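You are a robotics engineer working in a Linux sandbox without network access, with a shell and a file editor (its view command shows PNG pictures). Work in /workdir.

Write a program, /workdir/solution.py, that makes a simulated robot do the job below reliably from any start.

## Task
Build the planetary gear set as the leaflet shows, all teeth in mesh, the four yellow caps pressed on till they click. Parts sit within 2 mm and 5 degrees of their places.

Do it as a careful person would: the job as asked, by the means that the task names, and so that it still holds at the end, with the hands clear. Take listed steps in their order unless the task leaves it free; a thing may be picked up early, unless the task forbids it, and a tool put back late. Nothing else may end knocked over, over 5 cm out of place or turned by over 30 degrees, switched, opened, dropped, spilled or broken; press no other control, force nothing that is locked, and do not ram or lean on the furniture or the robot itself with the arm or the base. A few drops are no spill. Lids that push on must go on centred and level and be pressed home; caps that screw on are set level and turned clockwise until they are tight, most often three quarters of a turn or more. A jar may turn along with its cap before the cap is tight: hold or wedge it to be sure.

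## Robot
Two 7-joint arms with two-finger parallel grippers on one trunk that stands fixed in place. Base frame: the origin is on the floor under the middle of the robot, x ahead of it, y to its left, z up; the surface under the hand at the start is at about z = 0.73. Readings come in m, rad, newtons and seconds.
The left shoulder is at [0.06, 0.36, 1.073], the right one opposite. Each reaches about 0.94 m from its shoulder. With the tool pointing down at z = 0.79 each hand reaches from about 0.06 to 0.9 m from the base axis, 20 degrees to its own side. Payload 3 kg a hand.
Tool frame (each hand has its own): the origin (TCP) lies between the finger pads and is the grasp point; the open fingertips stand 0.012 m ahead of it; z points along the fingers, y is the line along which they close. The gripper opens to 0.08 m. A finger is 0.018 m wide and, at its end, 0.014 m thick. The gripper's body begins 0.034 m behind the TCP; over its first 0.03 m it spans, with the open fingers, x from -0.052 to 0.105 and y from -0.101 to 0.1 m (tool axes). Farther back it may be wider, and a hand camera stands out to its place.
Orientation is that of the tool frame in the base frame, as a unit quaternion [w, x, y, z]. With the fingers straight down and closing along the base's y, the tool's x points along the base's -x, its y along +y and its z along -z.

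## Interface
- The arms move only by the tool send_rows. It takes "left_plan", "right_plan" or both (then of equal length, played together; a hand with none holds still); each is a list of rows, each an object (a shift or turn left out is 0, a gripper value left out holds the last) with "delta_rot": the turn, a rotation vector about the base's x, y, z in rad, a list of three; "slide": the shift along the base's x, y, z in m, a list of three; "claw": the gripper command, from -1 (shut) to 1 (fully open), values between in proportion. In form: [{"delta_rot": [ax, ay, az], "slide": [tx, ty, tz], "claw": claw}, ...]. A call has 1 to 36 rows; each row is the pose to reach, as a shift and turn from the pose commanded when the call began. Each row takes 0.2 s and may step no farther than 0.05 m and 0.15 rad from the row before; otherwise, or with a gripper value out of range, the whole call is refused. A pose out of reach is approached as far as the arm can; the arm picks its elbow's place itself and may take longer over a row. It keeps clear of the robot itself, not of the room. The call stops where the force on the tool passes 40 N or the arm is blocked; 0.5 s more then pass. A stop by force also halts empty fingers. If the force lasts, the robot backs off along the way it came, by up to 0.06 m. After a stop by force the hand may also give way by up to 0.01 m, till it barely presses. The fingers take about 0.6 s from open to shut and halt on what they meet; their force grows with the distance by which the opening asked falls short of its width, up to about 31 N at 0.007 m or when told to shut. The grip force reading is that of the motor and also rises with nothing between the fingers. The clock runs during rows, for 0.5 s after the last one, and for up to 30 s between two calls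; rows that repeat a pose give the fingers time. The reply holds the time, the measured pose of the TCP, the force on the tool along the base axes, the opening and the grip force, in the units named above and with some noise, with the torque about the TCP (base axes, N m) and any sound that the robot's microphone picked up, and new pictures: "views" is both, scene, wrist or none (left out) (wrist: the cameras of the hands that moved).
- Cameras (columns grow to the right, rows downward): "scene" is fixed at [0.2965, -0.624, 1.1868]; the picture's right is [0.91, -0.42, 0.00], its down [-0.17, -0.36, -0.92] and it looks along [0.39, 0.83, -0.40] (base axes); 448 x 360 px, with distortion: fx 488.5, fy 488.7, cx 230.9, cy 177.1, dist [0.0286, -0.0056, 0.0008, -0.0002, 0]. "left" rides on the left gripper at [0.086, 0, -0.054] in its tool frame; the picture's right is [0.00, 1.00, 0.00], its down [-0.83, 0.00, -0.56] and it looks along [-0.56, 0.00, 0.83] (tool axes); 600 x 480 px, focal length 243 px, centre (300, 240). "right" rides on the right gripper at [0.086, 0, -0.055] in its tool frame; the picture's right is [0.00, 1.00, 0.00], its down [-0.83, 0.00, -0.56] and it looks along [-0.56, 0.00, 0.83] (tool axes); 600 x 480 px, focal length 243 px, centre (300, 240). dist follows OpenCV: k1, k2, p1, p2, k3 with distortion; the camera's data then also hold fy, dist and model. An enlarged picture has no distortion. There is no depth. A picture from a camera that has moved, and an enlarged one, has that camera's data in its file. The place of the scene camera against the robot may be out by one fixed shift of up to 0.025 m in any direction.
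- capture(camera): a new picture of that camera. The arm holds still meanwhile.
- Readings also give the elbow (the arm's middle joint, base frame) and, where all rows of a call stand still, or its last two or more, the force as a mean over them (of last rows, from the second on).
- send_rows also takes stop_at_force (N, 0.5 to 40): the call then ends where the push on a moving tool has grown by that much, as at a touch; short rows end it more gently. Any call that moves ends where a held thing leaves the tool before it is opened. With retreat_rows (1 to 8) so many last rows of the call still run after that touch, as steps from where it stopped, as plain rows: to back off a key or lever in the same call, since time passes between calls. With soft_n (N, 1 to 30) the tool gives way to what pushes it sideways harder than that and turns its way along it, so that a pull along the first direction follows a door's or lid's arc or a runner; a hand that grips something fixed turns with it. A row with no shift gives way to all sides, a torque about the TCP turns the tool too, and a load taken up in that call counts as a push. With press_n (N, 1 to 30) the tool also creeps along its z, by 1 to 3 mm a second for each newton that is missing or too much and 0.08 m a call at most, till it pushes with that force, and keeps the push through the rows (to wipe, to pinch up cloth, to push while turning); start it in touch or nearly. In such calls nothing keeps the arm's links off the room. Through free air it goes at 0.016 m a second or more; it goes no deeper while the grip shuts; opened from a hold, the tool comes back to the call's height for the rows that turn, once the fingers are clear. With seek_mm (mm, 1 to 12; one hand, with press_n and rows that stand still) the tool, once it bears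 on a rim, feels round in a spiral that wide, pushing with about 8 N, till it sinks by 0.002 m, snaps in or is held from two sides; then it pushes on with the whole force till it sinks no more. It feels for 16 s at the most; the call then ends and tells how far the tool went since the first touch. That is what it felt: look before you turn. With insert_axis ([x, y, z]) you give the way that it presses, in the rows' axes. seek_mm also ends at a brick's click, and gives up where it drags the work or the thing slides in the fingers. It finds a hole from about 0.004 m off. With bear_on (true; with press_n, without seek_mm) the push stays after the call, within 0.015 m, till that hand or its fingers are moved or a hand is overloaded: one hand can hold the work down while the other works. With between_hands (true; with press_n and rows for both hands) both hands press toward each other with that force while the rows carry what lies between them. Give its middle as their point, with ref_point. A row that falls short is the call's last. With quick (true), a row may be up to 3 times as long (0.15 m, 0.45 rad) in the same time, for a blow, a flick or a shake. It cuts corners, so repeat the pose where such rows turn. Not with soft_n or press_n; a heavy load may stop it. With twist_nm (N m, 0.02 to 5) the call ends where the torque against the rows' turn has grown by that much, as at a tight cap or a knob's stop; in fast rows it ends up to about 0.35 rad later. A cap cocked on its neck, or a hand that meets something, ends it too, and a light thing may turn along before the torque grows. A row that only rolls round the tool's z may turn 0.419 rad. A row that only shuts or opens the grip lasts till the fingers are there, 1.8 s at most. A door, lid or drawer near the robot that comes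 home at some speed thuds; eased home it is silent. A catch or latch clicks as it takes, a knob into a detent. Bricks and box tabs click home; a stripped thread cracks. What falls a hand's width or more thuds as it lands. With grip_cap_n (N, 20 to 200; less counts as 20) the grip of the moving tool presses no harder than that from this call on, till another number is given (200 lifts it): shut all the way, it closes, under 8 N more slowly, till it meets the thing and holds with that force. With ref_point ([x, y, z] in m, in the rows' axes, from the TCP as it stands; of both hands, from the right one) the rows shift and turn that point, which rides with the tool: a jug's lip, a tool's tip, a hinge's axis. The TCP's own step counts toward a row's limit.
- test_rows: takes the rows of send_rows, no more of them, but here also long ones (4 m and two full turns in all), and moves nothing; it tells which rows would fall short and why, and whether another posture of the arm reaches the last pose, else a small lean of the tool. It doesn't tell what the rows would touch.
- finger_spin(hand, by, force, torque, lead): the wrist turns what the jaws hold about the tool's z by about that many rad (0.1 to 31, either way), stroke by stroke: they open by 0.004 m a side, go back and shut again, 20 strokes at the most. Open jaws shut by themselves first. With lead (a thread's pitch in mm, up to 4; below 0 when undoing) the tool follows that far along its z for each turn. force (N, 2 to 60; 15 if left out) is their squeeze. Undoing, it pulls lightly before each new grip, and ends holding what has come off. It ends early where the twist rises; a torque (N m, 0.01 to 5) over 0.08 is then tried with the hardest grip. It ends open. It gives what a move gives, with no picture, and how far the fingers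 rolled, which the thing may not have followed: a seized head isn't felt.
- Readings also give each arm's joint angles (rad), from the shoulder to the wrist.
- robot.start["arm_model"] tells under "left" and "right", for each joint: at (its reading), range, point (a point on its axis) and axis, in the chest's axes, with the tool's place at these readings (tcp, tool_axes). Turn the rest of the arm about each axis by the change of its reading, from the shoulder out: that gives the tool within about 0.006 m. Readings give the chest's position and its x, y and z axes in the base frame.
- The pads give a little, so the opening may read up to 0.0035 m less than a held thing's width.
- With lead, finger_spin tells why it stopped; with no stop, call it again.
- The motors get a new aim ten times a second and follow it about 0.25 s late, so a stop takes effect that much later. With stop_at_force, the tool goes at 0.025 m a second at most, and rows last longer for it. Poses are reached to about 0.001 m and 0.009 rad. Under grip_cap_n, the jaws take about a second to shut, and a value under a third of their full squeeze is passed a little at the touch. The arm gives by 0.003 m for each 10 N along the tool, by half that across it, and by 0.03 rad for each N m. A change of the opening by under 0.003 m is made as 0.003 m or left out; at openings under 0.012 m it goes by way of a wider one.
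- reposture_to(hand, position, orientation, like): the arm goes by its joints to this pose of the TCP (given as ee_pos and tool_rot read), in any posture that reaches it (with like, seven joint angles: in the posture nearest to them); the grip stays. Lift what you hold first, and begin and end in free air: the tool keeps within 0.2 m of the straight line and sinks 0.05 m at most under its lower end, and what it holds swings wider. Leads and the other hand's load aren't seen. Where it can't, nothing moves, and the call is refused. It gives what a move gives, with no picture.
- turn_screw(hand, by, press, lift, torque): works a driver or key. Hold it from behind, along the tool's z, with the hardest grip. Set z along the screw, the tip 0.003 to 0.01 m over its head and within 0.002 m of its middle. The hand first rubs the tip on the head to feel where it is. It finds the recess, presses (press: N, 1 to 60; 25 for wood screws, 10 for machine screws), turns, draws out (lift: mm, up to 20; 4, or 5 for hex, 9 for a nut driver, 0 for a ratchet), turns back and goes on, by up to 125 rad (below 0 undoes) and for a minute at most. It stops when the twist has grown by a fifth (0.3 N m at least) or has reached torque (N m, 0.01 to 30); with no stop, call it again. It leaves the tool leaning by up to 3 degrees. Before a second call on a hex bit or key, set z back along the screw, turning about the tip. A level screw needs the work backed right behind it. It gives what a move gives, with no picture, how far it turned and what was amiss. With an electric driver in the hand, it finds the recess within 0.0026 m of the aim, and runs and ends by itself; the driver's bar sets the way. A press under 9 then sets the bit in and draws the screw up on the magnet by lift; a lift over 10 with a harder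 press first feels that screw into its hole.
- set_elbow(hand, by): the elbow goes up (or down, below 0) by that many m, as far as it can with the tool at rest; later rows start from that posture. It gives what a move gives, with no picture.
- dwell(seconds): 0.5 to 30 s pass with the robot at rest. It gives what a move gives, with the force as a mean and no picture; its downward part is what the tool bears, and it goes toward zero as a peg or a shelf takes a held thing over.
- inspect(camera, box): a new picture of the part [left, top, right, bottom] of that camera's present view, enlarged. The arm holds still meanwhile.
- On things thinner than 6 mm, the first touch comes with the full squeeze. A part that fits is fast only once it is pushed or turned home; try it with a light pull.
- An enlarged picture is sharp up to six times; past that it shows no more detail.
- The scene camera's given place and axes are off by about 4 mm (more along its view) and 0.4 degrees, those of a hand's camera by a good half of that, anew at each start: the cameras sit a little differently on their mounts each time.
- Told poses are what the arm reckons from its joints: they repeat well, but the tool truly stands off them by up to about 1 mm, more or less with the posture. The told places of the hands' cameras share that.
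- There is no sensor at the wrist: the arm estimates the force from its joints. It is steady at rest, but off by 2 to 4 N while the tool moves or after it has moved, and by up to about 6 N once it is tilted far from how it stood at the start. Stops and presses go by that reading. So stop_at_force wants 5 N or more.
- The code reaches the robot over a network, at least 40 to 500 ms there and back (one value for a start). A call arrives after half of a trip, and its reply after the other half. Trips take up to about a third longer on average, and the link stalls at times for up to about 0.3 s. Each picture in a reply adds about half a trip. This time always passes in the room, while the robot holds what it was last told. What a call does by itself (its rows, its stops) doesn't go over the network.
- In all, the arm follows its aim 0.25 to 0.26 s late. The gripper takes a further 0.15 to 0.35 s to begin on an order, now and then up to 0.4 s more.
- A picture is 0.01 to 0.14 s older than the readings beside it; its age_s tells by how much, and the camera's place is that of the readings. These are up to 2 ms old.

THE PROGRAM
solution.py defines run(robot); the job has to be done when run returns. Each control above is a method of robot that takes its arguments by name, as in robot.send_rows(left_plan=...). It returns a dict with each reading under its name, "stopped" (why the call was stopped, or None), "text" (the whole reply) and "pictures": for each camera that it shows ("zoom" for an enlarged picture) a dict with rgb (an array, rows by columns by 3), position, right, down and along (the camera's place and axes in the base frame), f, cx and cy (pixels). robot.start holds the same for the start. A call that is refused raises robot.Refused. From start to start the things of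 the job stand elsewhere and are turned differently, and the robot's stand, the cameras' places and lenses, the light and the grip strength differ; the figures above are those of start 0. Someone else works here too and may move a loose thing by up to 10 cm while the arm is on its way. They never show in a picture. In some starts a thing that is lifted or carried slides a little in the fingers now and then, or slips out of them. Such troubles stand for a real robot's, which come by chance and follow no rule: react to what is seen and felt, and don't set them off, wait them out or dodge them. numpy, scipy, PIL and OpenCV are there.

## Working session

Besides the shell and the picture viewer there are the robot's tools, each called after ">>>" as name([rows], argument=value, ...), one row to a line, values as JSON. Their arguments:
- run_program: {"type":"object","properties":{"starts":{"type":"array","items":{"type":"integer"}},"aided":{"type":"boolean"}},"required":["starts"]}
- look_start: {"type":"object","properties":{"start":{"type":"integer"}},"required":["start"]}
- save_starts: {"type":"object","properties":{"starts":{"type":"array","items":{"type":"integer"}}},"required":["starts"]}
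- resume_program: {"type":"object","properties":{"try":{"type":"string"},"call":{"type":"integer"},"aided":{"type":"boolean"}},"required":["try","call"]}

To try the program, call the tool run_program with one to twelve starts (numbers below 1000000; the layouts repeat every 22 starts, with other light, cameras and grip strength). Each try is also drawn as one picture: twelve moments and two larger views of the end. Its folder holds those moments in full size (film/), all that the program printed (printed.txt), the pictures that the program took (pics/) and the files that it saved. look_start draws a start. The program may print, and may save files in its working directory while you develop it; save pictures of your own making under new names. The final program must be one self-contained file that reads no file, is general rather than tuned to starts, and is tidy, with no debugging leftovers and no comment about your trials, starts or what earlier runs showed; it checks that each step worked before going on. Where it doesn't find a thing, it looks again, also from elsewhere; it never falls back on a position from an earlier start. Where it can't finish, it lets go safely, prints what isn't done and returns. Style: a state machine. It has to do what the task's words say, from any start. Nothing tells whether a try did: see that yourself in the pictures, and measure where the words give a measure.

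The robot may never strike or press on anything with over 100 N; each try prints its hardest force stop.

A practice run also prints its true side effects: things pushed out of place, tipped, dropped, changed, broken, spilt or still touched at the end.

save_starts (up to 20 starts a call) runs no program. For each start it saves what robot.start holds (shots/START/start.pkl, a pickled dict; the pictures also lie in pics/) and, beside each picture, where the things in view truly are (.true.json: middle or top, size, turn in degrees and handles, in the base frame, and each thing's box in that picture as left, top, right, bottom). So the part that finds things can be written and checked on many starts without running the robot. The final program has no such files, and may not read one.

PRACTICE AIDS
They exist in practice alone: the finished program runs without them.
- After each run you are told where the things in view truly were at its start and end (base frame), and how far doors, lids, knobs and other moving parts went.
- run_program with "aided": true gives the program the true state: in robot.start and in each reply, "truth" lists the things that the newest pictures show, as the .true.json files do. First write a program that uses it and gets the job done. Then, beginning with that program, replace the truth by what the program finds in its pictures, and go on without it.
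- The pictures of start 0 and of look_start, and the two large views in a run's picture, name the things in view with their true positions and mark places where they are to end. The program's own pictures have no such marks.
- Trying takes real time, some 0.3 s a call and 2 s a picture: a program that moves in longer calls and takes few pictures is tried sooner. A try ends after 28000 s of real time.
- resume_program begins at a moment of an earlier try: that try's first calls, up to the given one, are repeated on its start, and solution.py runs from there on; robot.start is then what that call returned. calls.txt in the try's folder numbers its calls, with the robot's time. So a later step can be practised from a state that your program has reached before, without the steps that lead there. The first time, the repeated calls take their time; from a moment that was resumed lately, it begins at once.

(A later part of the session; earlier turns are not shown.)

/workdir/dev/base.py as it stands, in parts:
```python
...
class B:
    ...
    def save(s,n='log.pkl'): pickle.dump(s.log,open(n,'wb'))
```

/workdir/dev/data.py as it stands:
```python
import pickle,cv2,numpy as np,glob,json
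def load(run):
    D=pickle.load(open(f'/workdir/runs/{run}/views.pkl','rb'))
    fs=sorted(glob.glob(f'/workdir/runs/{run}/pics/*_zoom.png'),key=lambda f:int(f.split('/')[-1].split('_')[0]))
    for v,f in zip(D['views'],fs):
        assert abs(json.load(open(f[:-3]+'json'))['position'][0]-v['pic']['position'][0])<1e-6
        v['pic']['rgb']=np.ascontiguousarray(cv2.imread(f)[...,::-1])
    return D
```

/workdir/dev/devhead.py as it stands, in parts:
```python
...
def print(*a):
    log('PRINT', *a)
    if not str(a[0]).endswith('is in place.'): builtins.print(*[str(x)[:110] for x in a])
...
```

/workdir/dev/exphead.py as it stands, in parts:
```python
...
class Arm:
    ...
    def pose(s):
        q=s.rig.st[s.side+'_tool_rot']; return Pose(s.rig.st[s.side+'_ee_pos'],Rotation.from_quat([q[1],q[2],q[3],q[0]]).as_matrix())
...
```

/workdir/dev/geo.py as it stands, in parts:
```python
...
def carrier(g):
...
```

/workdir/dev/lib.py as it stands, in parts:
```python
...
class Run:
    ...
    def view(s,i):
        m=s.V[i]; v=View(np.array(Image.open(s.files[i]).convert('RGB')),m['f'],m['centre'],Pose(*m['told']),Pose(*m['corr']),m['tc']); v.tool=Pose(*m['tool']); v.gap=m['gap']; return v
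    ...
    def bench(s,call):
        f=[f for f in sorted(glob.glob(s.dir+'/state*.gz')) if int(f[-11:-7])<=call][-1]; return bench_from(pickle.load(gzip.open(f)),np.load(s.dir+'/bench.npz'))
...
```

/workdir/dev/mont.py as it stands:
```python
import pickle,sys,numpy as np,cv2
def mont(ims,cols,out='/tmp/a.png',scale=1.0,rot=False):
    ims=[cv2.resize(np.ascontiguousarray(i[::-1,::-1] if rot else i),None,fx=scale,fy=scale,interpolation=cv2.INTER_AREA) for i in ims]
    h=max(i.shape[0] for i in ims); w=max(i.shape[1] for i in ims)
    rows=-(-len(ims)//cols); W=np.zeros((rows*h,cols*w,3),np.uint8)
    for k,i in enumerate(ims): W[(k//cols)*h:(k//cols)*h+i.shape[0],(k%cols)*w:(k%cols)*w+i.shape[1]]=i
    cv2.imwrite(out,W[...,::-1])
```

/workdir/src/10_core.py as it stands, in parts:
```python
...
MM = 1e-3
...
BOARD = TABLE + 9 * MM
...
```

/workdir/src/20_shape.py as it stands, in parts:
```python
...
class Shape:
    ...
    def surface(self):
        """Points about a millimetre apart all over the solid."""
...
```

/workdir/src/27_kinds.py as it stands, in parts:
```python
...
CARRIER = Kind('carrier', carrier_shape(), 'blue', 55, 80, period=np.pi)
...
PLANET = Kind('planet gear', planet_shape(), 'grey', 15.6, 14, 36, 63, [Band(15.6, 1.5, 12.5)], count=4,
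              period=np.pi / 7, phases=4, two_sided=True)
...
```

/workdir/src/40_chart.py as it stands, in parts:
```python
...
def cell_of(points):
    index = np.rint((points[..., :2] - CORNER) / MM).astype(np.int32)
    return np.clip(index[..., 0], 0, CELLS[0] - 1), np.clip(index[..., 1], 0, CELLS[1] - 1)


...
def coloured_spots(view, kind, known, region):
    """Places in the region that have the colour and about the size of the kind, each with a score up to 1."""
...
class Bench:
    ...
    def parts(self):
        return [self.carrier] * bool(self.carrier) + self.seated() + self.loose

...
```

>>> run_program(starts=[81,83,85,88,89,50])

```text
start 81: the program ran to its end; ended at 1358 s after 987 calls; force stops 0; side effects: none; picture: runs/034_start81/film.png
truly, at the start (base frame, m): planet carrier middle [0.653, 0.057, 0.77], turned 86.0 degrees; thrust ring middle [0.59, 0.24, 0.749], turned -90.0 degrees; sun gear middle [0.527, 0.346, 0.751], turned 63.0 degrees; ring gear middle [0.726, 0.406, 0.754], turned 150.0 degrees; carrier plate middle [0.69, 0.247, 0.746], turned -80.0 degrees; pilot bearing middle [0.557, 0.418, 0.744], turned 30.0 degrees; flanged bush middle [0.571, -0.082, 0.748], turned 126.0 degrees; planet gear middle [0.532, -0.194, 0.743], turned -129.0 degrees; flanged bush middle [0.546, -0.131, 0.748], turned -128.0 degrees; planet gear middle [0.774, -0.057, 0.746], turned 80.0 degrees; flanged bush middle [0.615, -0.183, 0.748], turned -178.0 degrees; planet gear middle [0.726, -0.197, 0.746], turned 167.0 degrees; flanged bush middle [0.691, -0.318, 0.739], turned -30.0 degrees; planet gear middle [0.713, -0.124, 0.746], turned 135.0 degrees; retaining cap middle [0.667, -0.161, 0.745], turned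 119.0 degrees; retaining cap middle [0.558, -0.317, 0.736], turned 12.0 degrees
truly, at the end (base frame, m): planet carrier middle [0.653, 0.057, 0.77], turned 86.0 degrees; thrust ring middle [0.653, 0.057, 0.764], turned -72.0 degrees; sun gear middle [0.653, 0.057, 0.781], turned 19.0 degrees; ring gear middle [0.654, 0.058, 0.777], turned 102.0 degrees; carrier plate middle [0.653, 0.058, 0.788], turned -4.0 degrees; pilot bearing middle [0.653, 0.057, 0.802], turned -21.0 degrees; flanged bush middle [0.683, 0.055, 0.771], turned 105.0 degrees; planet gear middle [0.623, 0.06, 0.773], turned -150.0 degrees; flanged bush middle [0.651, 0.028, 0.771], turned -91.0 degrees; planet gear middle [0.656, 0.087, 0.773], turned 147.0 degrees; flanged bush middle [0.655, 0.087, 0.771], turned -129.0 degrees; planet gear middle [0.651, 0.028, 0.773], turned 151.0 degrees; flanged bush middle [0.623, 0.06, 0.771], turned -56.0 degrees; planet gear middle [0.683, 0.055, 0.773], turned 113.0 degrees; retaining cap middle [0.683, 0.055, 0.792], turned 105.0 degrees; retaining cap middle [0.651, 0.027, 0.792], turned 180.0 degrees
FAULTS bush@stuck plate@stuck thrust@stuck 2
FORCED STUCK thrust
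Stuck: forced
FORCED STUCK bush
Stuck: forced
Trouble: stopped in row 10 (right hand): the held thing left the tool; the commanded pose is now the measured one
FORCED STUCK plate
Stuck: forced
Trouble: the carrier plate has left the fingers
Trouble: stopped in row 12 (right hand): the held thing left the tool; the commanded pose is now the measured one
The gear set is built.

start 83: the program ran to its end; ended at 1435 s after 994 calls; force stops 0; side effects: none; picture: runs/034_start83/film.png
truly, at the start (base frame, m): planet carrier middle [0.67, 0.085, 0.77], turned -90.0 degrees; thrust ring middle [0.64, 0.24, 0.749], turned -90.0 degrees; sun gear middle [0.653, 0.376, 0.754], turned -175.0 degrees; ring gear middle [0.831, 0.444, 0.751], turned -84.0 degrees; carrier plate middle [0.791, 0.218, 0.746], turned 2.0 degrees; pilot bearing middle [0.802, 0.312, 0.744], turned 12.0 degrees; flanged bush middle [0.622, -0.328, 0.738], turned 4.0 degrees; planet gear middle [0.74, -0.029, 0.744], turned -116.0 degrees; flanged bush middle [0.779, -0.233, 0.748], turned -81.0 degrees; planet gear middle [0.741, -0.148, 0.746], turned 100.0 degrees; flanged bush middle [0.697, -0.193, 0.748], turned -96.0 degrees; planet gear middle [0.838, -0.194, 0.743], turned 67.0 degrees; flanged bush middle [0.595, -0.081, 0.748], turned 107.0 degrees; planet gear middle [0.601, -0.165, 0.746], turned 177.0 degrees; retaining cap middle [0.805, -0.277, 0.745], turned 30.0 degrees; retaining cap middle [0.801, -0.007, 0.736], turned -180.0 degrees
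truly, at the end (base frame, m): planet carrier middle [0.67, 0.085, 0.77], turned -90.0 degrees; thrust ring middle [0.67, 0.085, 0.764], turned -123.0 degrees; sun gear middle [0.67, 0.085, 0.781], turned 136.0 degrees; ring gear middle [0.67, 0.085, 0.777], turned -132.0 degrees; carrier plate middle [0.67, 0.085, 0.788], turned 0.0 degrees; pilot bearing middle [0.67, 0.085, 0.802], turned -26.0 degrees; planet gear middle [0.67, 0.115, 0.773], turned -104.0 degrees; flanged bush middle [0.67, 0.115, 0.771], turned -79.0 degrees; planet gear middle [0.67, 0.055, 0.773], turned 100.0 degrees; flanged bush middle [0.67, 0.055, 0.771], turned -25.0 degrees; planet gear middle [0.64, 0.085, 0.773], turned -143.0 degrees; flanged bush middle [0.7, 0.085, 0.771], turned 128.0 degrees; planet gear middle [0.7, 0.085, 0.773], turned 166.0 degrees; retaining cap middle [0.7, 0.085, 0.792], turned 30.0 degrees; retaining cap middle [0.64, 0.085, 0.792], turned 53.0 degrees; retaining cap middle [0.67, 0.115, 0.792], turned 140.0 degrees
FAULTS bearing@stuck bush@stuck ring@stuck 0
FORCED STUCK bush
Stuck: forced
FORCED STUCK ring
Stuck: forced
FORCED STUCK bearing
Stuck: forced
The gear set is built.

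start 85: the program ran to its end; ended at 1768 s after 1001 calls; force stops 0; side effects: none; picture: runs/034_start85/film.png
truly, at the start (base frame, m): planet carrier middle [0.67, 0.212, 0.77], turned -175.0 degrees; thrust ring middle [0.59, 0.34, 0.749], turned -90.0 degrees; sun gear middle [0.79, 0.518, 0.751], turned -41.0 degrees; ring gear middle [0.678, 0.526, 0.754], turned -95.0 degrees; carrier plate middle [0.719, 0.387, 0.746], turned -40.0 degrees; pilot bearing middle [0.55, 0.499, 0.744], turned -29.0 degrees; flanged bush middle [0.626, -0.221, 0.743], turned -60.0 degrees; planet gear middle [0.524, -0.1, 0.742], turned 111.0 degrees; flanged bush middle [0.619, 0.019, 0.748], turned 50.0 degrees; planet gear middle [0.755, -0.19, 0.746], turned -98.0 degrees; flanged bush middle [0.766, -0.09, 0.748], turned 127.0 degrees; planet gear middle [0.706, 0.014, 0.746], turned -111.0 degrees; flanged bush middle [0.631, -0.092, 0.748], turned 93.0 degrees; planet gear middle [0.586, -0.093, 0.746], turned -94.0 degrees; retaining cap middle [0.788, -0.024, 0.736], turned -113.0 degrees; retaining cap middle [0.544, -0.147, 0.745], turned 0.0 degrees
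truly, at the end (base frame, m): planet carrier middle [0.67, 0.212, 0.77], turned -175.0 degrees; thrust ring middle [0.67, 0.212, 0.764], turned -124.0 degrees; sun gear middle [0.67, 0.212, 0.781], turned -85.0 degrees; ring gear middle [0.67, 0.213, 0.777], turned -150.0 degrees; carrier plate middle [0.67, 0.213, 0.788], turned -85.0 degrees; pilot bearing middle [0.67, 0.212, 0.802], turned -82.0 degrees; planet gear middle [0.64, 0.21, 0.773], turned 122.0 degrees; flanged bush middle [0.64, 0.209, 0.771], turned 68.0 degrees; planet gear middle [0.667, 0.242, 0.773], turned -97.0 degrees; flanged bush middle [0.673, 0.182, 0.771], turned 119.0 degrees; planet gear middle [0.7, 0.216, 0.773], turned -82.0 degrees; flanged bush middle [0.7, 0.215, 0.771], turned 122.0 degrees; planet gear middle [0.673, 0.183, 0.773], turned -148.0 degrees; retaining cap middle [0.667, 0.242, 0.792], turned -16.0 degrees; retaining cap middle [0.673, 0.182, 0.792], turned -29.0 degrees; retaining cap middle [0.7, 0.215, 0.792], turned -164.0 degrees
FAULTS bush@stuck cap@stuck plate@stuck 0
FORCED STUCK bush
Stuck: forced
FORCED STUCK plate
Stuck: forced
FORCED STUCK cap
Stuck: forced
The gear set is built.

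start 88: the program ran to its end; ended at 1182 s after 726 calls; force stops 0; side effects: none; picture: runs/034_start88/film.png
truly, at the start (base frame, m): planet carrier middle [0.707, 0.18, 0.77], turned -84.0 degrees; thrust ring middle [0.636, 0.339, 0.749], turned -87.0 degrees; sun gear middle [0.605, 0.588, 0.75], turned 36.0 degrees; ring gear middle [0.786, 0.506, 0.754], turned 96.0 degrees; carrier plate middle [0.792, 0.345, 0.746], turned 98.0 degrees; pilot bearing middle [0.577, 0.516, 0.744], turned 129.0 degrees; flanged bush middle [0.821, 0.04, 0.748], turned 78.0 degrees; planet gear middle [0.627, 0.059, 0.746], turned -87.0 degrees; flanged bush middle [0.672, -0.07, 0.748], turned 6.0 degrees; planet gear middle [0.827, -0.017, 0.746], turned 111.0 degrees; flanged bush middle [0.576, -0.116, 0.739], turned -18.0 degrees; planet gear middle [0.811, -0.12, 0.746], turned -20.0 degrees; flanged bush middle [0.74, -0.218, 0.739], turned 175.0 degrees; planet gear middle [0.76, 0.07, 0.744], turned -171.0 degrees; retaining cap middle [0.752, -0.022, 0.745], turned 95.0 degrees; retaining cap middle [0.763, -0.149, 0.745], turned -30.0 degrees
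truly, at the end (base frame, m): planet carrier middle [0.695, 0.182, 0.77], turned -81.0 degrees; thrust ring middle [0.695, 0.182, 0.764], turned -117.0 degrees; sun gear middle [0.695, 0.182, 0.781], turned -57.0 degrees; ring gear middle [0.696, 0.182, 0.777], turned 57.0 degrees; carrier plate middle [0.695, 0.182, 0.788], turned 98.0 degrees; pilot bearing middle [0.695, 0.182, 0.802], turned 80.0 degrees; flanged bush middle [0.699, 0.153, 0.771], turned 39.0 degrees; planet gear middle [0.691, 0.211, 0.773], turned -148.0 degrees; flanged bush middle [0.724, 0.187, 0.771], turned 33.0 degrees; planet gear middle [0.7, 0.153, 0.773], turned 162.0 degrees; flanged bush middle [0.69, 0.212, 0.771], turned -72.0 degrees; planet gear middle [0.724, 0.187, 0.773], turned 47.0 degrees; flanged bush middle [0.665, 0.178, 0.771], turned 126.0 degrees; planet gear middle [0.666, 0.178, 0.773], turned 122.0 degrees; retaining cap middle [0.699, 0.153, 0.792], turned 45.0 degrees; retaining cap middle [0.724, 0.187, 0.792], turned 38.0 degrees
FAULTS plate@stuck push ring@stuck 3
Trouble: stopped in row 14 (left hand): the held thing left the tool; the commanded pose is now the measured one
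FORCED STUCK ring
Stuck: forced
FORCED STUCK plate
Stuck: forced
PUSHED 0.058
The gear set is built.

start 89: the program ran to its end; ended at 1767 s after 1118 calls; force stops 0; side effects: none; picture: runs/034_start89/film.png
truly, at the start (base frame, m): planet carrier middle [0.67, 0.085, 0.77], turned -90.0 degrees; thrust ring middle [0.641, 0.241, 0.749], turned -89.0 degrees; sun gear middle [0.715, 0.192, 0.75], turned 103.0 degrees; ring gear middle [0.811, 0.421, 0.754], turned 1.0 degrees; carrier plate middle [0.804, 0.292, 0.746], turned -100.0 degrees; pilot bearing middle [0.583, 0.393, 0.742], turned -57.0 degrees; flanged bush middle [0.822, -0.269, 0.748], turned 14.0 degrees; planet gear middle [0.579, -0.098, 0.742], turned 127.0 degrees; flanged bush middle [0.792, -0.057, 0.748], turned 2.0 degrees; planet gear middle [0.576, -0.251, 0.742], turned -105.0 degrees; flanged bush middle [0.758, -0.226, 0.748], turned -166.0 degrees; planet gear middle [0.591, -0.028, 0.743], turned 83.0 degrees; flanged bush middle [0.827, -0.155, 0.748], turned 27.0 degrees; planet gear middle [0.723, -0.299, 0.746], turned -104.0 degrees; retaining cap middle [0.605, -0.339, 0.736], turned -59.0 degrees; retaining cap middle [0.757, -0.077, 0.745], turned -36.0 degrees
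truly, at the end (base frame, m): planet carrier middle [0.67, 0.085, 0.77], turned -90.0 degrees; thrust ring middle [0.67, 0.085, 0.764], turned -110.0 degrees; sun gear middle [0.67, 0.085, 0.781], turned 135.0 degrees; ring gear middle [0.67, 0.085, 0.777], turned -49.0 degrees; carrier plate middle [0.461, -0.024, 0.737], turned -179.0 degrees; pilot bearing middle [0.583, 0.393, 0.742], turned -57.0 degrees; flanged bush middle [0.67, 0.115, 0.771], turned 80.0 degrees; planet gear middle [0.67, 0.055, 0.773], turned -155.0 degrees; flanged bush middle [0.7, 0.085, 0.771], turned -6.0 degrees; planet gear middle [0.7, 0.085, 0.773], turned -89.0 degrees; flanged bush middle [0.64, 0.085, 0.771], turned -156.0 degrees; planet gear middle [0.67, 0.115, 0.773], turned 77.0 degrees; flanged bush middle [0.67, 0.055, 0.771], turned 94.0 degrees; planet gear middle [0.64, 0.085, 0.773], turned -65.0 degrees; retaining cap middle [0.605, -0.339, 0.736], turned -59.0 degrees; retaining cap middle [0.757, -0.077, 0.745], turned -36.0 degrees
FAULTS planet@stuck plate@stuck ring@stuck 0
FORCED STUCK planet
Stuck: forced
Stuck: a planet gear is missing
FORCED STUCK ring
Stuck: forced
FORCED STUCK plate
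Stuck: forced
Not finished. Not in place: 1 x carrier plate, 4 x cap, 1 x pilot bearing.

start 50: the program ran to its end; ended at 1770 s after 991 calls; force stops 0; side effects: none; picture: runs/034_start50/film.png
truly, at the start (base frame, m): planet carrier middle [0.72, 0.135, 0.77], turned -90.0 degrees; thrust ring middle [0.69, 0.29, 0.749], turned -90.0 degrees; sun gear middle [0.895, 0.462, 0.75], turned -37.0 degrees; ring gear middle [0.792, 0.333, 0.754], turned -12.0 degrees; carrier plate middle [0.646, 0.36, 0.746], turned 177.0 degrees; pilot bearing middle [0.695, 0.54, 0.739], turned -48.0 degrees; flanged bush middle [0.771, -0.078, 0.748], turned 180.0 degrees; planet gear middle [0.646, -0.268, 0.742], turned 85.0 degrees; flanged bush middle [0.746, -0.023, 0.748], turned 129.0 degrees; planet gear middle [0.826, 0.027, 0.742], turned -93.0 degrees; flanged bush middle [0.703, -0.254, 0.748], turned -178.0 degrees; planet gear middle [0.886, -0.094, 0.744], turned -164.0 degrees; flanged bush middle [0.832, -0.266, 0.743], turned -94.0 degrees; planet gear middle [0.627, -0.195, 0.742], turned -157.0 degrees; retaining cap middle [0.662, -0.129, 0.745], turned -23.0 degrees; retaining cap middle [0.695, -0.077, 0.745], turned -34.0 degrees
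truly, at the end (base frame, m): planet carrier middle [0.72, 0.135, 0.77], turned -90.0 degrees; thrust ring middle [0.72, 0.135, 0.764], turned -126.0 degrees; sun gear middle [0.72, 0.135, 0.781], turned -20.0 degrees; ring gear middle [0.719, 0.135, 0.777], turned -51.0 degrees; carrier plate middle [0.72, 0.135, 0.788], turned 90.0 degrees; pilot bearing middle [0.72, 0.135, 0.802], turned -176.0 degrees; flanged bush middle [0.75, 0.135, 0.771], turned -159.0 degrees; planet gear middle [0.75, 0.135, 0.773], turned 112.0 degrees; flanged bush middle [0.72, 0.105, 0.771], turned 85.0 degrees; planet gear middle [0.72, 0.165, 0.773], turned 178.0 degrees; flanged bush middle [0.69, 0.135, 0.771], turned -105.0 degrees; planet gear middle [0.69, 0.135, 0.773], turned 162.0 degrees; flanged bush middle [0.72, 0.165, 0.771], turned 180.0 degrees; planet gear middle [0.72, 0.105, 0.773], turned -81.0 degrees; retaining cap middle [0.72, 0.165, 0.792], turned -81.0 degrees; retaining cap middle [0.72, 0.105, 0.792], turned -91.0 degrees
FAULTS bearing@stuck bush@stuck planet@stuck 2
FORCED STUCK bush
Stuck: forced
FORCED STUCK planet
Stuck: forced
FORCED STUCK bearing
Stuck: forced
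The gear set is built.
```

```bash
cd /workdir; grep -n "PRINT\|^stock" runs/034_start89/log.txt | cut -c1-420 | head -24; n=$(grep -n "planet gear is missing" runs/034_start89/log.txt | cut -d: -f1); sed -n "$((n-110)),${n}p" runs/034_start89/log.txt | grep -v "^ #" | cut -c1-230
```

```text
2:PRINT FAULTS planet@stuck plate@stuck ring@stuck 0
131:stock [('ring ', [811, 421, 754], 0), ('carri', [804, 292, 746], 0), ('sun g', [716, 191, 749], 19), ('pilot', [584, 393, 742], 28), ('plane', [724, -300, 746], 1), ('plane', [591, -29, 744], 25), ('plane', [580, -99, 743], 22), ('plane', [576, -252, 742], 19), ('bush', [759, -227, 748], 0), ('bush', [793, -58, 748], 0), ('bush', [822, -270, 748], 0), ('bush', [827, -156, 748], 0), ('thrus', [641, 241, 749], 0), 
159:PRINT The thrust ring is in place.
193:PRINT The sun gear is in place.
251:PRINT The bush is in place.
285:PRINT The bush is in place.
319:PRINT The bush is in place.
353:PRINT The bush is in place.
366:PRINT FORCED STUCK planet
367:PRINT Stuck: forced
473:stock [('ring ', [811, 421, 754], 0), ('carri', [804, 292, 746], 0), ('pilot', [584, 393, 741], 27), ('plane', [591, -28, 743], 25), ('plane', [579, -98, 742], 22), ('plane', [576, -252, 742], 19), ('cap', [758, -78, 746], 0), ('cap', [862, -224, 737], 179), ('cap', [604, -339, 737], 180), ('cap', [560, -183, 737], 180)] missing ['planet gear']
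521:PRINT The planet gear is in place.
555:PRINT The planet gear is in place.
595:PRINT The planet gear is in place.
701:PRINT Stuck: a planet gear is missing
806:stock [('ring ', [811, 421, 754], 0), ('carri', [804, 292, 746], 0), ('pilot', [584, 393, 741], 27), ('cap', [758, -78, 746], 0), ('cap', [862, -224, 737], 179), ('cap', [604, -339, 737], 180), ('cap', [560, -183, 737], 180)] missing ['planet gear']
937:PRINT The planet gear is in place.
950:PRINT FORCED STUCK ring
951:PRINT Stuck: forced
1019:stock [('carri', [804, 292, 746], 0), ('pilot', [584, 393, 741], 27), ('cap', [758, -78, 746], 0), ('cap', [862, -223, 737], 179), ('cap', [604, -339, 737], 180), ('cap', [560, -183, 737], 180)] missing ['ring gear']
1065:PRINT The ring gear is in place.
1078:PRINT FORCED STUCK plate
1079:PRINT Stuck: forced
1090:PRINT Not finished. Not in place: 1 x carrier plate, 4 x cap, 1 x pilot bearing.
== check planet gear 2 call 507 t 739.0 rt 974
   v147 carrier q 0.52 n 1108 at [671.1  83.7 770.3] tilt 0.0 carrier moved [-0.02  0.07  0.17] 0.03
   mesh -7 (21)
   v147 planet gear q 0.53 n 109 at [670.6  53.8 773.5] tilt 0.7 seat off [-0.24  0.19  0.2 ] height 0.41
PRINT The planet gear is in place.
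== choose planet gear 2 call 508 t 739.0 rt 976
== search planet gear 1 call 508 t 739.0 rt 976
   examine [873.28 -85.45 736.6 ] planet gear [(0.55, 92, np.float64(-34.9)), (0.42, 87, np.float64(2.7)), (0.42, 86, np.float64(19.8)), (0.41, 86, np.float64(22.9)), (0.39, 90, np.float64(2.9))]
   v149 planet gear q 0.42 n 149 at [872.1 -61.  747.9] tilt 86.8 examine hover 2.7 support 0.70
   examine [873.28 -85.45 736.6 ] planet gear [(0.42, 65, np.float64(0.7)), (0.28, 61, np.float64(8.1)), (0.4, 61, np.float64(20.7)), (0.31, 67, np.float64(13.0)), (0.44, 80, np.float64(3.0))]
   v150 planet gear q 0.44 n 189 at [885.4 -71.1 786.4] tilt 79.7 examine hover 3.0 support 0.73
   examine [873.28 -85.45 736.6 ] planet gear [(0.35, 52, np.float64(-0.1)), (0.37, 51, np.float64(7.8)), (0.43, 92, np.float64(-0.7)), (0.48, 88, np.float64(23.2)), (0.27, 78, np.float64(23.9)), (0.24, 78, np.float64(-27.3))]
   v151 planet gear q 0.43 n 144 at [877.5 -73.2 767.8] tilt 87.9 examine hover -0.3 support 0.72
   elbow raised, now 76
   elbow raised, now 26
   examine [858.5  692.92 736.32] planet gear [(0.43, 59, np.float64(18.9)), (0.43, 59, np.float64(19.3)), (0.44, 59, np.float64(19.5)), (0.44, 59, np.float64(19.9)), (0.39, 59, np.float64(28.1)), (0.27, 58, np.float64(44.2))]
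   examine [ 893.51 -108.93  780.09] planet gear [(0.34, 60, np.float64(-44.9)), (0.78, 96, np.float64(-107.1)), (0.36, 60, np.float64(11.1)), (0.34, 85, np.float64(12.3)), (0.49, 84, np.float64(-47.0)), (0.07, 8, np.float64(1.4))
   v163 planet gear q 0.07 n 221 at [ 887.5 -125.6  789.5] tilt 7.6 examine hover 1.4 support 0.12
   examine [856.28 649.58 736.64] planet gear [(0.11, 7, np.float64(10.2))]
   examine [936.04 272.82 783.01] planet gear [(0.0, 75, np.float64(-154.2)), (0.0, 79, np.float64(-173.3)), (0.0, 77, np.float64(-151.2)), (0.0, 45, np.float64(-144.6)), (0.0, 83, np.float64(-94.2)), (0.0, 45, np.float64(-89.6))]
   examine [ 915.37 -104.31  784.48] planet gear [(0.0, 84, np.float64(-124.2)), (0.06, 94, np.float64(-95.3)), (0.49, 95, np.float64(-91.7)), (0.7, 85, np.float64(-87.2)), (0.41, 89, np.float64(-72.3)), (0.36, 84, np.float64(-37.
   examine [ 937.55 -543.19  736.5 ] planet gear [(0.37, 64, np.float64(-10.4)), (0.39, 63, np.float64(0.7)), (0.36, 63, np.float64(12.5)), (0.23, 62, np.float64(20.8)), (0.0, 0, np.float64(-1952.8)), (0.21, 80, np.float64(-1951.4
   v167 planet gear q 0.39 n 155 at [ 931.4 -524.2  746.7] tilt 63.5 examine hover 0.7 support 0.64
   examine [ 937.55 -543.19  736.5 ] planet gear [(0.07, 3, np.float64(2.6)), (0.25, 91, np.float64(-1998.1)), (0.36, 91, np.float64(16.3)), (0.36, 91, np.float64(27.6)), (0.33, 91, np.float64(40.2)), (0.22, 91, np.float64(46.4))]
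   v168 planet gear q 0.07 n 222 at [ 931.3 -531.5  740.3] tilt 3.3 examine hover 2.6 support 0.12
   elbow raised, now 62
   examine [1097.12  572.54  737.37] planet gear [(0.25, 40, np.float64(4.3)), (0.23, 40, np.float64(5.0)), (0.07, 33, np.float64(12.6)), (0.05, 43, np.float64(24.3)), (0.05, 33, np.float64(5.5))]
   v184 planet gear q 0.25 n 142 at [1077.2  584.6  748.6] tilt 39.9 examine hover 4.3 support 0.41
   examine [856.48 650.99 736.53] planet gear [(0.11, 3, np.float64(7.7))]
   examine [1087.88  408.49  737.38] planet gear [(0.35, 41, np.float64(-118.9)), (0.25, 40, np.float64(4.9)), (0.2, 40, np.float64(20.8)), (0.05, 36, np.float64(24.3)), (0.06, 37, np.float64(36.4)), (0.05, 55, np.float64(17.1))]
   v186 planet gear q 0.25 n 131 at [1077.2  399.4  749.1] tilt 39.8 examine hover 4.9 support 0.42
   examine [1085.43 -526.15  737.75] planet gear [(0.25, 34, np.float64(-2.7)), (0.2, 33, np.float64(2.9)), (0.06, 38, np.float64(19.8)), (0.03, 26, np.float64(23.7)), (0.0, 71, np.float64(-1961.8)), (0.0, 0, np.float64(-1942.3))]
   v187 planet gear q 0.25 n 155 at [1057.1 -501.2  743.3] tilt 34.1 examine hover -0.3 support 0.41
   examine [1096.17  547.94  737.32] planet gear [(0.21, 40, np.float64(1.7)), (0.25, 40, np.float64(9.5)), (0.05, 87, np.float64(18.3)), (0.04, 35, np.float64(23.2))]
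   v188 planet gear q 0.21 n 138 at [1080.3  555.2  746. ] tilt 39.6 examine hover 1.7 support 0.35
   examine [1088.17 -155.57  737.27] planet gear [(0.28, 40, np.float64(1.6)), (0.22, 39, np.float64(3.0)), (0.21, 39, np.float64(15.6)), (0.06, 92, np.float64(27.6)), (0.06, 35, np.float64(33.7)), (0.04, 48, np.float64(49.3))]
   v189 planet gear q 0.28 n 154 at [1059.  -149.8  746. ] tilt 40.2 examine hover 1.6 support 0.47
   examine [1091.06  527.05  738.04] planet gear [(0.22, 39, np.float64(-2.9)), (0.23, 39, np.float64(8.5)), (0.17, 38, np.float64(14.5)), (0.07, 37, np.float64(20.7))]
   v190 planet gear q 0.22 n 141 at [1082.3  513.6  743.8] tilt 38.8 examine hover -0.3 support 0.37
   examine [1014.04 -110.06  776.59] planet gear [(0.0, 90, np.float64(-335.4)), (0.0, 90, np.float64(-306.8)), (0.32, 46, np.float64(-317.1)), (0.66, 81, np.float64(-265.2)), (0.4, 47, np.float64(-255.3)), (0.0, 90, np.float64(-2
   examine [1090.13 -398.29  737.32] planet gear [(0.32, 39, np.float64(-3.8)), (0.21, 38, np.float64(6.2)), (0.23, 38, np.float64(7.1)), (0.08, 92, np.float64(17.3)), (0.05, 37, np.float64(32.0))]
   v192 planet gear q 0.32 n 159 at [1061.4 -403.1  743.9] tilt 39.4 examine hover -0.3 support 0.53
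   examine [1090.13 -398.29  737.32] planet gear [(0.33, 31, np.float64(-1.8)), (0.21, 29, np.float64(8.0)), (0.21, 29, np.float64(14.8)), (0.05, 75, np.float64(22.4)), (0.06, 21, np.float64(35.1))]
   v193 planet gear q 0.33 n 161 at [1053.7 -391.4  742.7] tilt 30.5 examine hover -0.3 support 0.56
   examine [1087.6  -290.72  737.67] planet gear [(0.29, 39, np.float64(0.2)), (0.23, 38, np.float64(14.3)), (0.22, 38, np.float64(17.3)), (0.07, 36, np.float64(28.7))]
   v194 planet gear q 0.29 n 155 at [1060.6 -286.8  744.2] tilt 39.1 examine hover 0.2 support 0.48
   examine [1088.76 -480.2   737.57] planet gear [(0.23, 30, np.float64(-0.5)), (0.25, 31, np.float64(5.3)), (0.23, 31, np.float64(16.7)), (0.06, 79, np.float64(24.3)), (0.05, 21, np.float64(34.7))]
   v195 planet gear q 0.23 n 138 at [1082.7 -458.8  742.6] tilt 30.4 examine hover -0.3 support 0.38
PRINT Stuck: a planet gear is missing
```

```bash
cd /workdir; sed -n "354,385p" runs/034_start89/log.txt | cut -c1-170; echo ...; sed -n "385,473p" runs/034_start89/log.txt | grep -v "^ #" | cut -c1-150; echo; sed -n "806,915p" runs/034_start89/log.txt | grep -v "^ #" | cut -c1-170 | tail -22;  echo; sed -n "951,1040p" runs/034_start89/log.txt | grep -v "^ #" | cut -c1-170 | tail -22
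```

```text
== choose bush 1 call 299 t 394.0 rt 539
 #301 r t400 p [ 724.1 -299.9  783. ] e [-0.1  0.   0.2] 0.2 F [-1.7, 0.2, -0.8] gap 17.6/0N el 7/-343 j 0.0,0.8,0.0   
   plan right cost 0.2 direct True tilt 1 pitch 0 held [ 0.   0.  13.5] lean -0 roll 1 twist 30 gap 38.2
== take planet gear 3 call 301 t 399.6 rt 546
 #302 r t401 p [ 724.  -300.   782.7] e [-0.1 -0.1 -0.3] 0.1 F [-1.1, -1.0, -1.0] gap 38.6/0N el 7/-343 j 0.1,0.8,0.0   
   v89 planet gear q 0.53 n 234 at [ 723.6 -300.5  746.6] tilt 0.5 pregrasp shift [-0.22 -0.93  0.21]
 #304 r t402 p [ 724.  -300.2  773.4] e [0.1 0.6 0.3] 0.2 F [-0.6, -1.5, 1.5] gap 38.6/0N el 7/-342 j 0.1,0.8,0.0   
 #305 r t404 p [ 724.1 -300.3  752.5] e [ 0.4  0.2 -0.6] 0.5 F [0.2, -0.5, 0.3] gap 38.6/0N el 6/-341 j 0.1,0.8,0.0 stop_at_force  
 #306 r t405 p [ 724.1 -300.3  752.7] e [0.  0.  0.2] 0.0 F [0.0, -0.7, 0.4] gap 30.4/33N el 6/-341 j 0.1,0.8,0.0   
 #307 r t406 p [ 723.6 -300.5  772.5] e [-0.5 -0.2 -0.2] 0.0 F [-1.8, -1.7, 0.6] gap 30.4/33N el 7/-342 j 0.1,0.8,0.0   
   v90 planet gear q 0.53 n 210 at [ 724.1 -302.   766.6] tilt 0.5 held moved [ 1.12 -1.13 -0.05] 0.2
== carry planet gear 3 call 308 t 405.8 rt 554
PRINT FORCED STUCK planet
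PRINT Stuck: forced
== start_afresh planet gear 3 call 308 t 405.8 rt 554
 #310 r t410 p [449.4  40.7 758.4] e [ 0.3 -0.6  0.1] 0.2 F [-0.4, -0.9, -1.5] gap 30.4/34N el 21/-198 j 0.7,0.6,0.1   
   v91 planet gear q 0.50 n 210 at [450.   39.2 752.2] tilt 0.5 held moved [-0.01  0.04 -0.01] 0.1
   park tilt 1 rise 0.0 above 15.1
 #312 r t412 p [449.9  41.5 744. ] e [0.7 1.  0.7] 0.1 F [-0.7, -0.3, -0.5] gap 30.4/33N el 22/-193 j 0.7,0.6,0.1 stop_at_force  
 #313 r t413 p [449.8  41.5 742.7] e [-0.1  0.  -1.3] 0.0 F [-0.6, -0.4, 0.0] gap 40.3/0N el 22/-193 j 0.7,0.6,0.1   
 #314 r t415 p [449.7  41.7 783.2] e [-0.1  0.2  0.5] 0.0 F [-0.5, -1.7, 0.5] gap 40.3/0N el 22/-208 j 0.7,0.5,0.1   
 #315 r t417 p [449.3  41.6 833.4] e [-0.4 -0.1  0.2] 0.0 F [-1.8, 0.1, -0.6] gap 40.3/0N el 20/-227 j 0.6,0.4,0.1   
 #316 r t421 p [ 379.3 -360.2 1029.6] e [-0.7 -0.2 -0.4] 0.2 F [-0.9, -0.8, 0.2] gap 40.3/0N el 39/-399 j 0.2,-0.7,-0.2   
== look_around None None call 316 t 420.6 rt 570
 #317 l t422 p [ 380.   360.1 1030.8] e [0.  0.1 0.8] 0.3 F [0.3, 0.9, -1.6] gap 80.0/0N el 60/420 j 0.3,-0.7,-0.3   
 #318 r t423 p [ 380.7 -360.2 1030.4] e [ 0.7 -0.2  0.4] 0.3 F [-1.4, -1.9, 0.3] gap 80.0/0N el 39/-399 j 0.2,-0.7,-0.2   
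 #319 l t424 p [ 380.1  359.8 1029.9] e [ 0.1 -0.2 -0.1] 0.5 F [0.6, 1.5, 0.1] gap 80.0/0N el 50/410 j 0.3,-0.5,-0.3   
 #321 l t426 p [ 549.4  270.  1030.2] e [-0.6  0.   0.2] 0.7 F [-0.8, 0.6, -0.8] gap 80.0/0N el 12/368 j 0.4,-0.2,-0.2   
 #323 l t427 p [ 380.   360.4 1029.2] e [ 0.   0.4 -0.8] 0.6 F [-0.6, 1.3, -0.2] gap 80.0/0N el 61/421 j 0.3,-0.7,-0.3   
 #324 r t428 p [ 380.  -359.5 1029.7] e [ 0.   0.5 -0.3] 0.1 F [-2.5, -0.3, 0.8] gap 80.0/0N el 32/-392 j 0.2,-0.5,-0.2   
 #326 r t430 p [ 549.9 -269.9 1030.9] e [-0.1  0.1  0.9] 0.4 F [-1.0, 0.1, 0.6] gap 80.0/0N el 5/-361 j 0.3,-0.2,-0.1   
 #328 r t432 p [ 378.8 -360.5 1028.7] e [-1.2 -0.5 -1.3] 0.5 F [-0.9, -1.8, 1.2] gap 80.0/0N el 42/-401 j 0.2,-0.7,-0.2   
...
   v96 carrier q 0.50 n 1537 at [670.7  84.1 769.9] tilt 0.0 find carrier
   elbow raised, now 63
   examine [815.08 423.64 753.38] ring gear [(0.4, 10, np.float64(-13.6)), (0.52, 2, np.float64(-1.6)), (0.52, 2, np.float64(-1.4))]
   v107 ring gear q 0.52 n 736 at [810.8 421.  754.2] tilt 1.5 examine hover -0.3 support 0.92
   examine [815.08 423.64 753.38] ring gear [(0.38, 4, np.float64(-9.3)), (0.4, 1, np.float64(-1.8)), (0.52, 0, np.float64(-0.1)), (0.53, 0, np.float6
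   v108 ring gear q 0.53 n 805 at [811.  421.  754.1] tilt 0.4 examine hover -0.0 support 0.96
   examine [809.05 297.03 746.35] carrier plate [(0.63, 0, np.float64(-0.3)), (0.63, 0, np.float64(-0.3)), (0.63, 0, np.float64(-0.3))]
   v109 carrier plate q 0.63 n 381 at [804.4 291.8 746.3] tilt 0.1 examine hover -0.3 support 1.04
   examine [583.72 395.43 736.48] planet gear [(0.23, 21, np.float64(-3.1))]
   examine [583.72 395.43 736.48] pilot bearing [(0.71, 27, np.float64(-0.7))]
   v110 pilot bearing q 0.71 n 293 at [583.8 392.5 741.5] tilt 27.5 examine hover -0.3 support 1.04
   elbow raised, now -61
   examine [592.9  -30.82 736.66] planet gear [(0.46, 25, np.float64(1.3))]
   v111 planet gear q 0.46 n 267 at [591.4 -28.1 743.1] tilt 24.7 examine hover 1.3 support 0.77
   examine [592.9  -30.82 736.66] planet gear [(0.64, 25, np.float64(0.7)), (0.64, 25, np.float64(0.7))]
   v112 planet gear q 0.64 n 261 at [591.  -27.7 742.5] tilt 25.0 examine hover 0.7 support 1.07
   examine [579.5  -96.54 736.17] planet gear [(0.64, 22, np.float64(0.9))]
   v113 planet gear q 0.64 n 268 at [579.5 -98.  742.1] tilt 21.8 examine hover 0.9 support 1.06
   examine [ 578.64 -249.52  736.49] planet gear [(0.68, 19, np.float64(1.2))]
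   v114 planet gear q 0.68 n 220 at [ 576.3 -251.6  741.9] tilt 19.2 examine hover 1.2 support 1.14
   elbow raised, now 66
   examine [858.47 692.93 736.32] planet gear [(0.42, 59, np.float64(18.3)), (0.44, 59, np.float64(19.1)), (0.43, 59, np.float64(20.4)), (0.41, 59, np
   examine [ 894.11 -109.72  779.76] planet gear [(0.0, 85, np.float64(-109.1)), (0.78, 96, np.float64(-105.6)), (0.36, 60, np.float64(10.3)), (0.34, 
   examine [855.24 648.56 736.61] planet gear [(0.12, 7, np.float64(2.0))]
   v117 planet gear q 0.12 n 210 at [863.6 630.5 740.3] tilt 6.9 examine hover 2.0 support 0.19
   examine [936.15 272.84 783.18] planet gear [(0.0, 75, np.float64(-154.3)), (0.0, 85, np.float64(-172.4)), (0.0, 94, np.float64(-142.7)), (0.0, 50, 
   examine [ 967.2  -110.86  781.05] planet gear [(0.37, 97, np.float64(-220.1)), (0.0, 88, np.float64(-222.8)), (0.0, 79, np.float64(-228.9)), (0.0, 
   examine [ 915.36 -104.55  784.73] planet gear [(0.0, 85, np.float64(-96.1)), (0.18, 85, np.float64(-84.7)), (0.59, 95, np.float64(-91.8)), (0.72, 8
   examine [758.63 -76.68 745.4 ] cap [(0.68, 0, np.float64(0.3))]
   v121 cap q 0.68 n 81 at [757.4 -78.  745.8] tilt 0.2 examine hover 0.3 support 0.94
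   examine [758.63 -76.68 745.4 ] cap [(0.68, 0, np.float64(0.5)), (0.68, 0, np.float64(0.5))]
   v122 cap q 0.68 n 106 at [757.6 -78.  746. ] tilt 0.2 examine hover 0.5 support 0.95
   examine [ 863.64 -224.47  735.82] cap [(0.64, 174, np.float64(-0.0))]
   v123 cap q 0.64 n 120 at [ 861.4 -224.   737.1] tilt 174.2 examine hover -0.0 support 0.90
   examine [ 863.64 -224.47  735.82] cap [(0.72, 179, np.float64(0.6)), (0.72, 179, np.float64(0.6))]
   v124 cap q 0.72 n 162 at [ 861.9 -223.7  737.1] tilt 179.4 examine hover 0.6 support 1.00
   examine [ 606.4  -338.74  735.65] cap [(0.65, 179, np.float64(1.0))]
   v125 cap q 0.65 n 141 at [ 604.6 -339.3  737.2] tilt 179.4 examine hover 0.6 support 0.90
   examine [ 606.4  -338.74  735.65] cap [(0.7, 180, np.float64(0.4)), (0.7, 180, np.float64(0.4))]
   v126 cap q 0.70 n 168 at [ 604.3 -339.4  737. ] tilt 179.5 examine hover 0.4 support 0.97
   examine [ 559.98 -181.8   735.55] cap [(0.65, 180, np.float64(1.4))]
   v127 cap q 0.65 n 140 at [ 559.9 -183.1  737.1] tilt 179.7 examine hover 0.6 support 0.90
   examine [ 559.98 -181.8   735.55] cap [(0.69, 180, np.float64(0.6)), (0.69, 180, np.float64(0.6))]
   v128 cap q 0.69 n 166 at [ 560.1 -183.1  737.1] tilt 179.7 examine hover 0.6 support 0.96
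stock [('ring ', [811, 421, 754], 0), ('carri', [804, 292, 746], 0), ('pilot', [584, 393, 741], 27), ('plane', [591, -28, 743], 25), ('plane', [579, -

   v269 planet gear q 0.30 n 155 at [1062.3 -152.2  743.8] tilt 40.2 examine hover -0.3 support 0.49
   examine [1090.01  592.02  737.37] planet gear [(0.3, 41, np.float64(-2.1)), (0.25, 40, np.float64(1.6)), (0.24, 40, np.float64(4.5)), (0.06, 37, np.float64(23.9)), (0.
   v270 planet gear q 0.30 n 158 at [1061.6  587.2  744.2] tilt 41.0 examine hover -0.3 support 0.51
   examine [1090.01  592.02  737.37] planet gear [(0.34, 28, np.float64(-3.7)), (0.23, 27, np.float64(6.2)), (0.08, 96, np.float64(9.8)), (0.06, 21, np.float64(13.4)), (0
   v271 planet gear q 0.34 n 160 at [1051.   590.7  741.9] tilt 27.8 examine hover -0.3 support 0.56
   elbow raised, now -37
   examine [1014.95 -109.42  776.88] planet gear [(0.0, 95, np.float64(-267.7)), (0.0, 95, np.float64(-283.2)), (0.14, 8, np.float64(-329.8)), (0.0, 75, np.float64(-311.6
   examine [1090.1  -403.42  737.31] planet gear [(0.31, 40, np.float64(-7.1)), (0.24, 38, np.float64(-1.6)), (0.22, 38, np.float64(14.9)), (0.06, 35, np.float64(22.2)), 
   v273 planet gear q 0.24 n 151 at [1083.2 -405.5  743.8] tilt 38.4 examine hover -0.3 support 0.40
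   examine [1087.67 -491.45  737.58] planet gear [(0.33, 32, np.float64(-4.2)), (0.22, 31, np.float64(0.3)), (0.21, 31, np.float64(17.8)), (0.06, 81, np.float64(24.4)), (
   v274 planet gear q 0.22 n 138 at [1081.  -476.   743.2] tilt 30.8 examine hover 0.3 support 0.37
   examine [448.89  40.9  736.35] planet gear [(0.48, 0, np.float64(1.5))]
   v275 planet gear q 0.48 n 222 at [449.8  40.4 738.5] tilt 0.2 examine hover 1.5 support 0.80
   examine [448.89  40.9  736.35] planet gear [(0.58, 1, np.float64(0.0)), (0.58, 1, np.float64(0.0))]
   v276 planet gear q 0.58 n 270 at [450.2  40.8 737.2] tilt 0.7 examine hover 0.0 support 0.97
== choose planet gear 1 call 951 t 1516.0 rt 1909
   elbow raised, now 41
   elbow raised, now 44
   plan left cost 0.5 direct True tilt 1 pitch 0 held [-3.  0. 15.] lean -1 roll -0 twist -0 gap 38.2
== take planet gear 1 call 956 t 1530.5 rt 1921
   v277 planet gear q 0.55 n 235 at [449.8  41.4 737.3] tilt 0.3 pregrasp shift [-0.36  0.52  0.15]
   v278 planet gear q 0.56 n 218 at [449.2  40.9 757.3] tilt 0.1 held moved [-0.58 -0.99 -0.36] 0.3

   examine [ 863.67 -224.4   735.81] cap [(0.7, 179, np.float64(0.5)), (0.7, 179, np.float64(0.5))]
   v305 cap q 0.70 n 162 at [ 861.8 -223.3  737.1] tilt 179.4 examine hover 0.5 support 0.97
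   examine [ 606.43 -338.62  735.66] cap [(0.64, 180, np.float64(1.3))]
   v306 cap q 0.64 n 141 at [ 604.7 -339.   737.2] tilt 179.5 examine hover 0.6 support 0.89
   examine [ 606.43 -338.62  735.66] cap [(0.71, 180, np.float64(0.3)), (0.72, 180, np.float64(0.3))]
   v307 cap q 0.72 n 168 at [ 604.5 -339.3  736.8] tilt 179.6 examine hover 0.3 support 0.99
   examine [ 561.24 -183.19  735.61] cap [(0.65, 180, np.float64(1.2))]
   v308 cap q 0.65 n 142 at [ 560.1 -182.8  737.1] tilt 179.6 examine hover 0.6 support 0.90
   examine [ 561.24 -183.19  735.61] cap [(0.69, 180, np.float64(0.7)), (0.69, 180, np.float64(0.7))]
   v309 cap q 0.69 n 168 at [ 560.2 -182.7  737.1] tilt 179.6 examine hover 0.6 support 0.96
stock [('carri', [804, 292, 746], 0), ('pilot', [584, 393, 741], 27), ('cap', [758, -78, 746], 0), ('cap', [862, -223, 737], 179), ('cap', [604, -339, 737], 180), ('cap',
== choose None None call 1071 t 1694.2 rt 2117
== search ring gear None call 1071 t 1694.2 rt 2117
   elbow raised, now 66
   examine [426.22 145.99 743.98] ring gear [(0.51, 0, np.float64(-0.8))]
   v311 ring gear q 0.51 n 728 at [425.6 145.8 745. ] tilt 0.5 examine hover -0.3 support 0.91
   examine [426.22 145.99 743.98] ring gear [(0.57, 1, np.float64(-0.9)), (0.57, 1, np.float64(-0.9))]
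   v312 ring gear q 0.57 n 844 at [425.  146.  745.1] tilt 0.6 examine hover -0.3 support 1.02
== choose ring gear None call 1082 t 1709.9 rt 2133
   plan left cost 0.3 direct True tilt 1 pitch 0 held [ 0.   0.  31.5] lean -1 roll -0 twist -0 gap 59.0
== take ring gear None call 1084 t 1714.5 rt 2136
   v313 ring gear q 0.49 n 753 at [425.3 145.6 744.7] tilt 0.4 pregrasp shift [ 0.06 -0.25 -0.15]
```

```bash
cd /workdir/dev; cat > sp89.py <<'E'
from lib import *
R=Run('034_start89'); B=R.bench(508)
idx=[i for i in range(148,196) if abs(R.V[i]['f']-389)<1.5 and not R.V[i]['fits']]
print(idx)
idx=[i for i in idx if 168<i<184]
views=[R.view(i) for i in idx]
kind=PLANET
region = cv2.erode(B.top.astype(np.uint8), np.ones((11, 11), np.uint8)) > 0
known = [part.outline for part in B.parts() if part in B.loose or part.kind.colour == kind.colour]
known.append(B.carrier.pose(CARRIER.surface[CARRIER.surface[:, 2] > 20 * MM][::10]))
off=cv2.distanceTransform((B.ground != np.float32(BOARD)).astype(np.uint8), cv2.DIST_L2, 5) * MM
edge=cv2.distanceTransform(B.top.astype(np.uint8), cv2.DIST_L2, 5)
F=[(s-2*min(off[cell_of(p)],.15),s,i,p) for i,v in zip(idx,views) for s,p in coloured_spots(v,kind,known,region)]
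for f in sorted(F,key=lambda f:-f[0])[:60]: print('%.2f %.2f v%d'%f[:3],(f[3]*1e3).round(),'edge %.0f'%edge[cell_of(f[3])])
im=[cv2.resize(v.rgb,(300,240)) for v in views]
while len(im)%5: im.append(np.zeros_like(im[0]))
Image.fromarray(np.vstack([np.hstack(im[i:i+5]) for i in range(0,len(im),5)])).save('o1.png')
E
python3 sp89.py
```

```text
[148, 152, 153, 154, 155, 156, 157, 158, 159, 160, 161, 169, 170, 171, 172, 173, 174, 175, 176, 177, 178, 179, 180, 181, 182, 183]
0.42 0.72 v180 [1084. -153.  743.] edge 18
0.36 0.66 v181 [1085. -154.  743.] edge 17
0.33 0.63 v169 [854. 647. 743.] edge 62
0.32 0.62 v181 [1078. -523.  743.] edge 18
0.30 0.60 v169 [1080.  412.  743.] edge 16
0.28 0.58 v174 [1080.  411.  743.] edge 16
0.28 0.58 v180 [1082. -333.  743.] edge 19
0.27 0.57 v180 [1083. -286.  743.] edge 19
0.27 0.57 v180 [1083. -285.  743.] edge 19
0.27 0.57 v180 [1083. -284.  743.] edge 19
0.27 0.57 v180 [1083. -283.  743.] edge 19
0.26 0.56 v180 [1081. -370.  743.] edge 19
0.26 0.56 v180 [1084. -217.  743.] edge 18
0.25 0.55 v180 [1084. -205.  743.] edge 18
0.25 0.55 v180 [1084. -194.  743.] edge 18
0.25 0.55 v181 [1084. -268.  743.] edge 18
0.24 0.54 v181 [1083. -376.  743.] edge 17
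0.24 0.54 v181 [1084. -316.  743.] edge 17
0.24 0.54 v181 [1084. -298.  743.] edge 18
0.24 0.54 v181 [1085. -201.  743.] edge 17
0.23 0.53 v175 [1081. -151.  743.] edge 21
0.23 0.53 v181 [1085. -243.  743.] edge 17
0.23 0.53 v181 [1085. -242.  743.] edge 17
0.22 0.52 v181 [1082. -417.  743.] edge 17
0.21 0.51 v181 [1082. -399.  743.] edge 17
0.21 0.51 v181 [1083. -400.  743.] edge 16
0.21 0.51 v181 [1083. -399.  743.] edge 16
0.21 0.51 v181 [1081. -478.  743.] edge 16
0.20 0.50 v177 [447.  41. 743.] edge 159
0.20 0.50 v177 [447.  42. 743.] edge 159
0.20 0.50 v177 [448.  40. 743.] edge 160
0.20 0.50 v177 [448.  41. 743.] edge 160
0.20 0.50 v177 [448.  42. 743.] edge 160
0.20 0.50 v177 [448.  43. 743.] edge 160
0.20 0.50 v177 [449.  40. 743.] edge 161
0.20 0.50 v177 [449.  41. 743.] edge 161
0.20 0.50 v177 [449.  42. 743.] edge 161
0.20 0.50 v177 [449.  43. 743.] edge 161
0.20 0.50 v177 [450.  40. 743.] edge 162
0.20 0.50 v177 [450.  41. 743.] edge 162
0.20 0.50 v177 [450.  42. 743.] edge 162
0.20 0.50 v177 [450.  43. 743.] edge 162
0.20 0.50 v177 [451.  40. 743.] edge 163
0.20 0.50 v177 [451.  41. 743.] edge 163
0.20 0.50 v177 [451.  42. 743.] edge 163
0.20 0.50 v181 [ 942. -540.  743.] edge 15
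0.19 0.49 v169 [1083.  537.  743.] edge 15
0.19 0.49 v181 [1082. -441.  743.] edge 16
0.19 0.49 v174 [1081.  462.  743.] edge 16
0.19 0.49 v169 [1083.  572.  743.] edge 15
0.18 0.48 v169 [1082.  472.  743.] edge 15
0.18 0.48 v169 [1082.  489.  743.] edge 15
0.18 0.48 v174 [1083.  543.  743.] edge 15
0.18 0.48 v178 [450.  37. 743.] edge 162
0.18 0.48 v178 [450.  38. 743.] edge 162
0.18 0.48 v178 [451.  37. 743.] edge 163
0.18 0.48 v178 [451.  39. 743.] edge 163
0.18 0.48 v178 [452.  37. 743.] edge 164
0.18 0.48 v178 [452.  38. 743.] edge 164
0.17 0.47 v174 [1083.  522.  743.] edge 15
```

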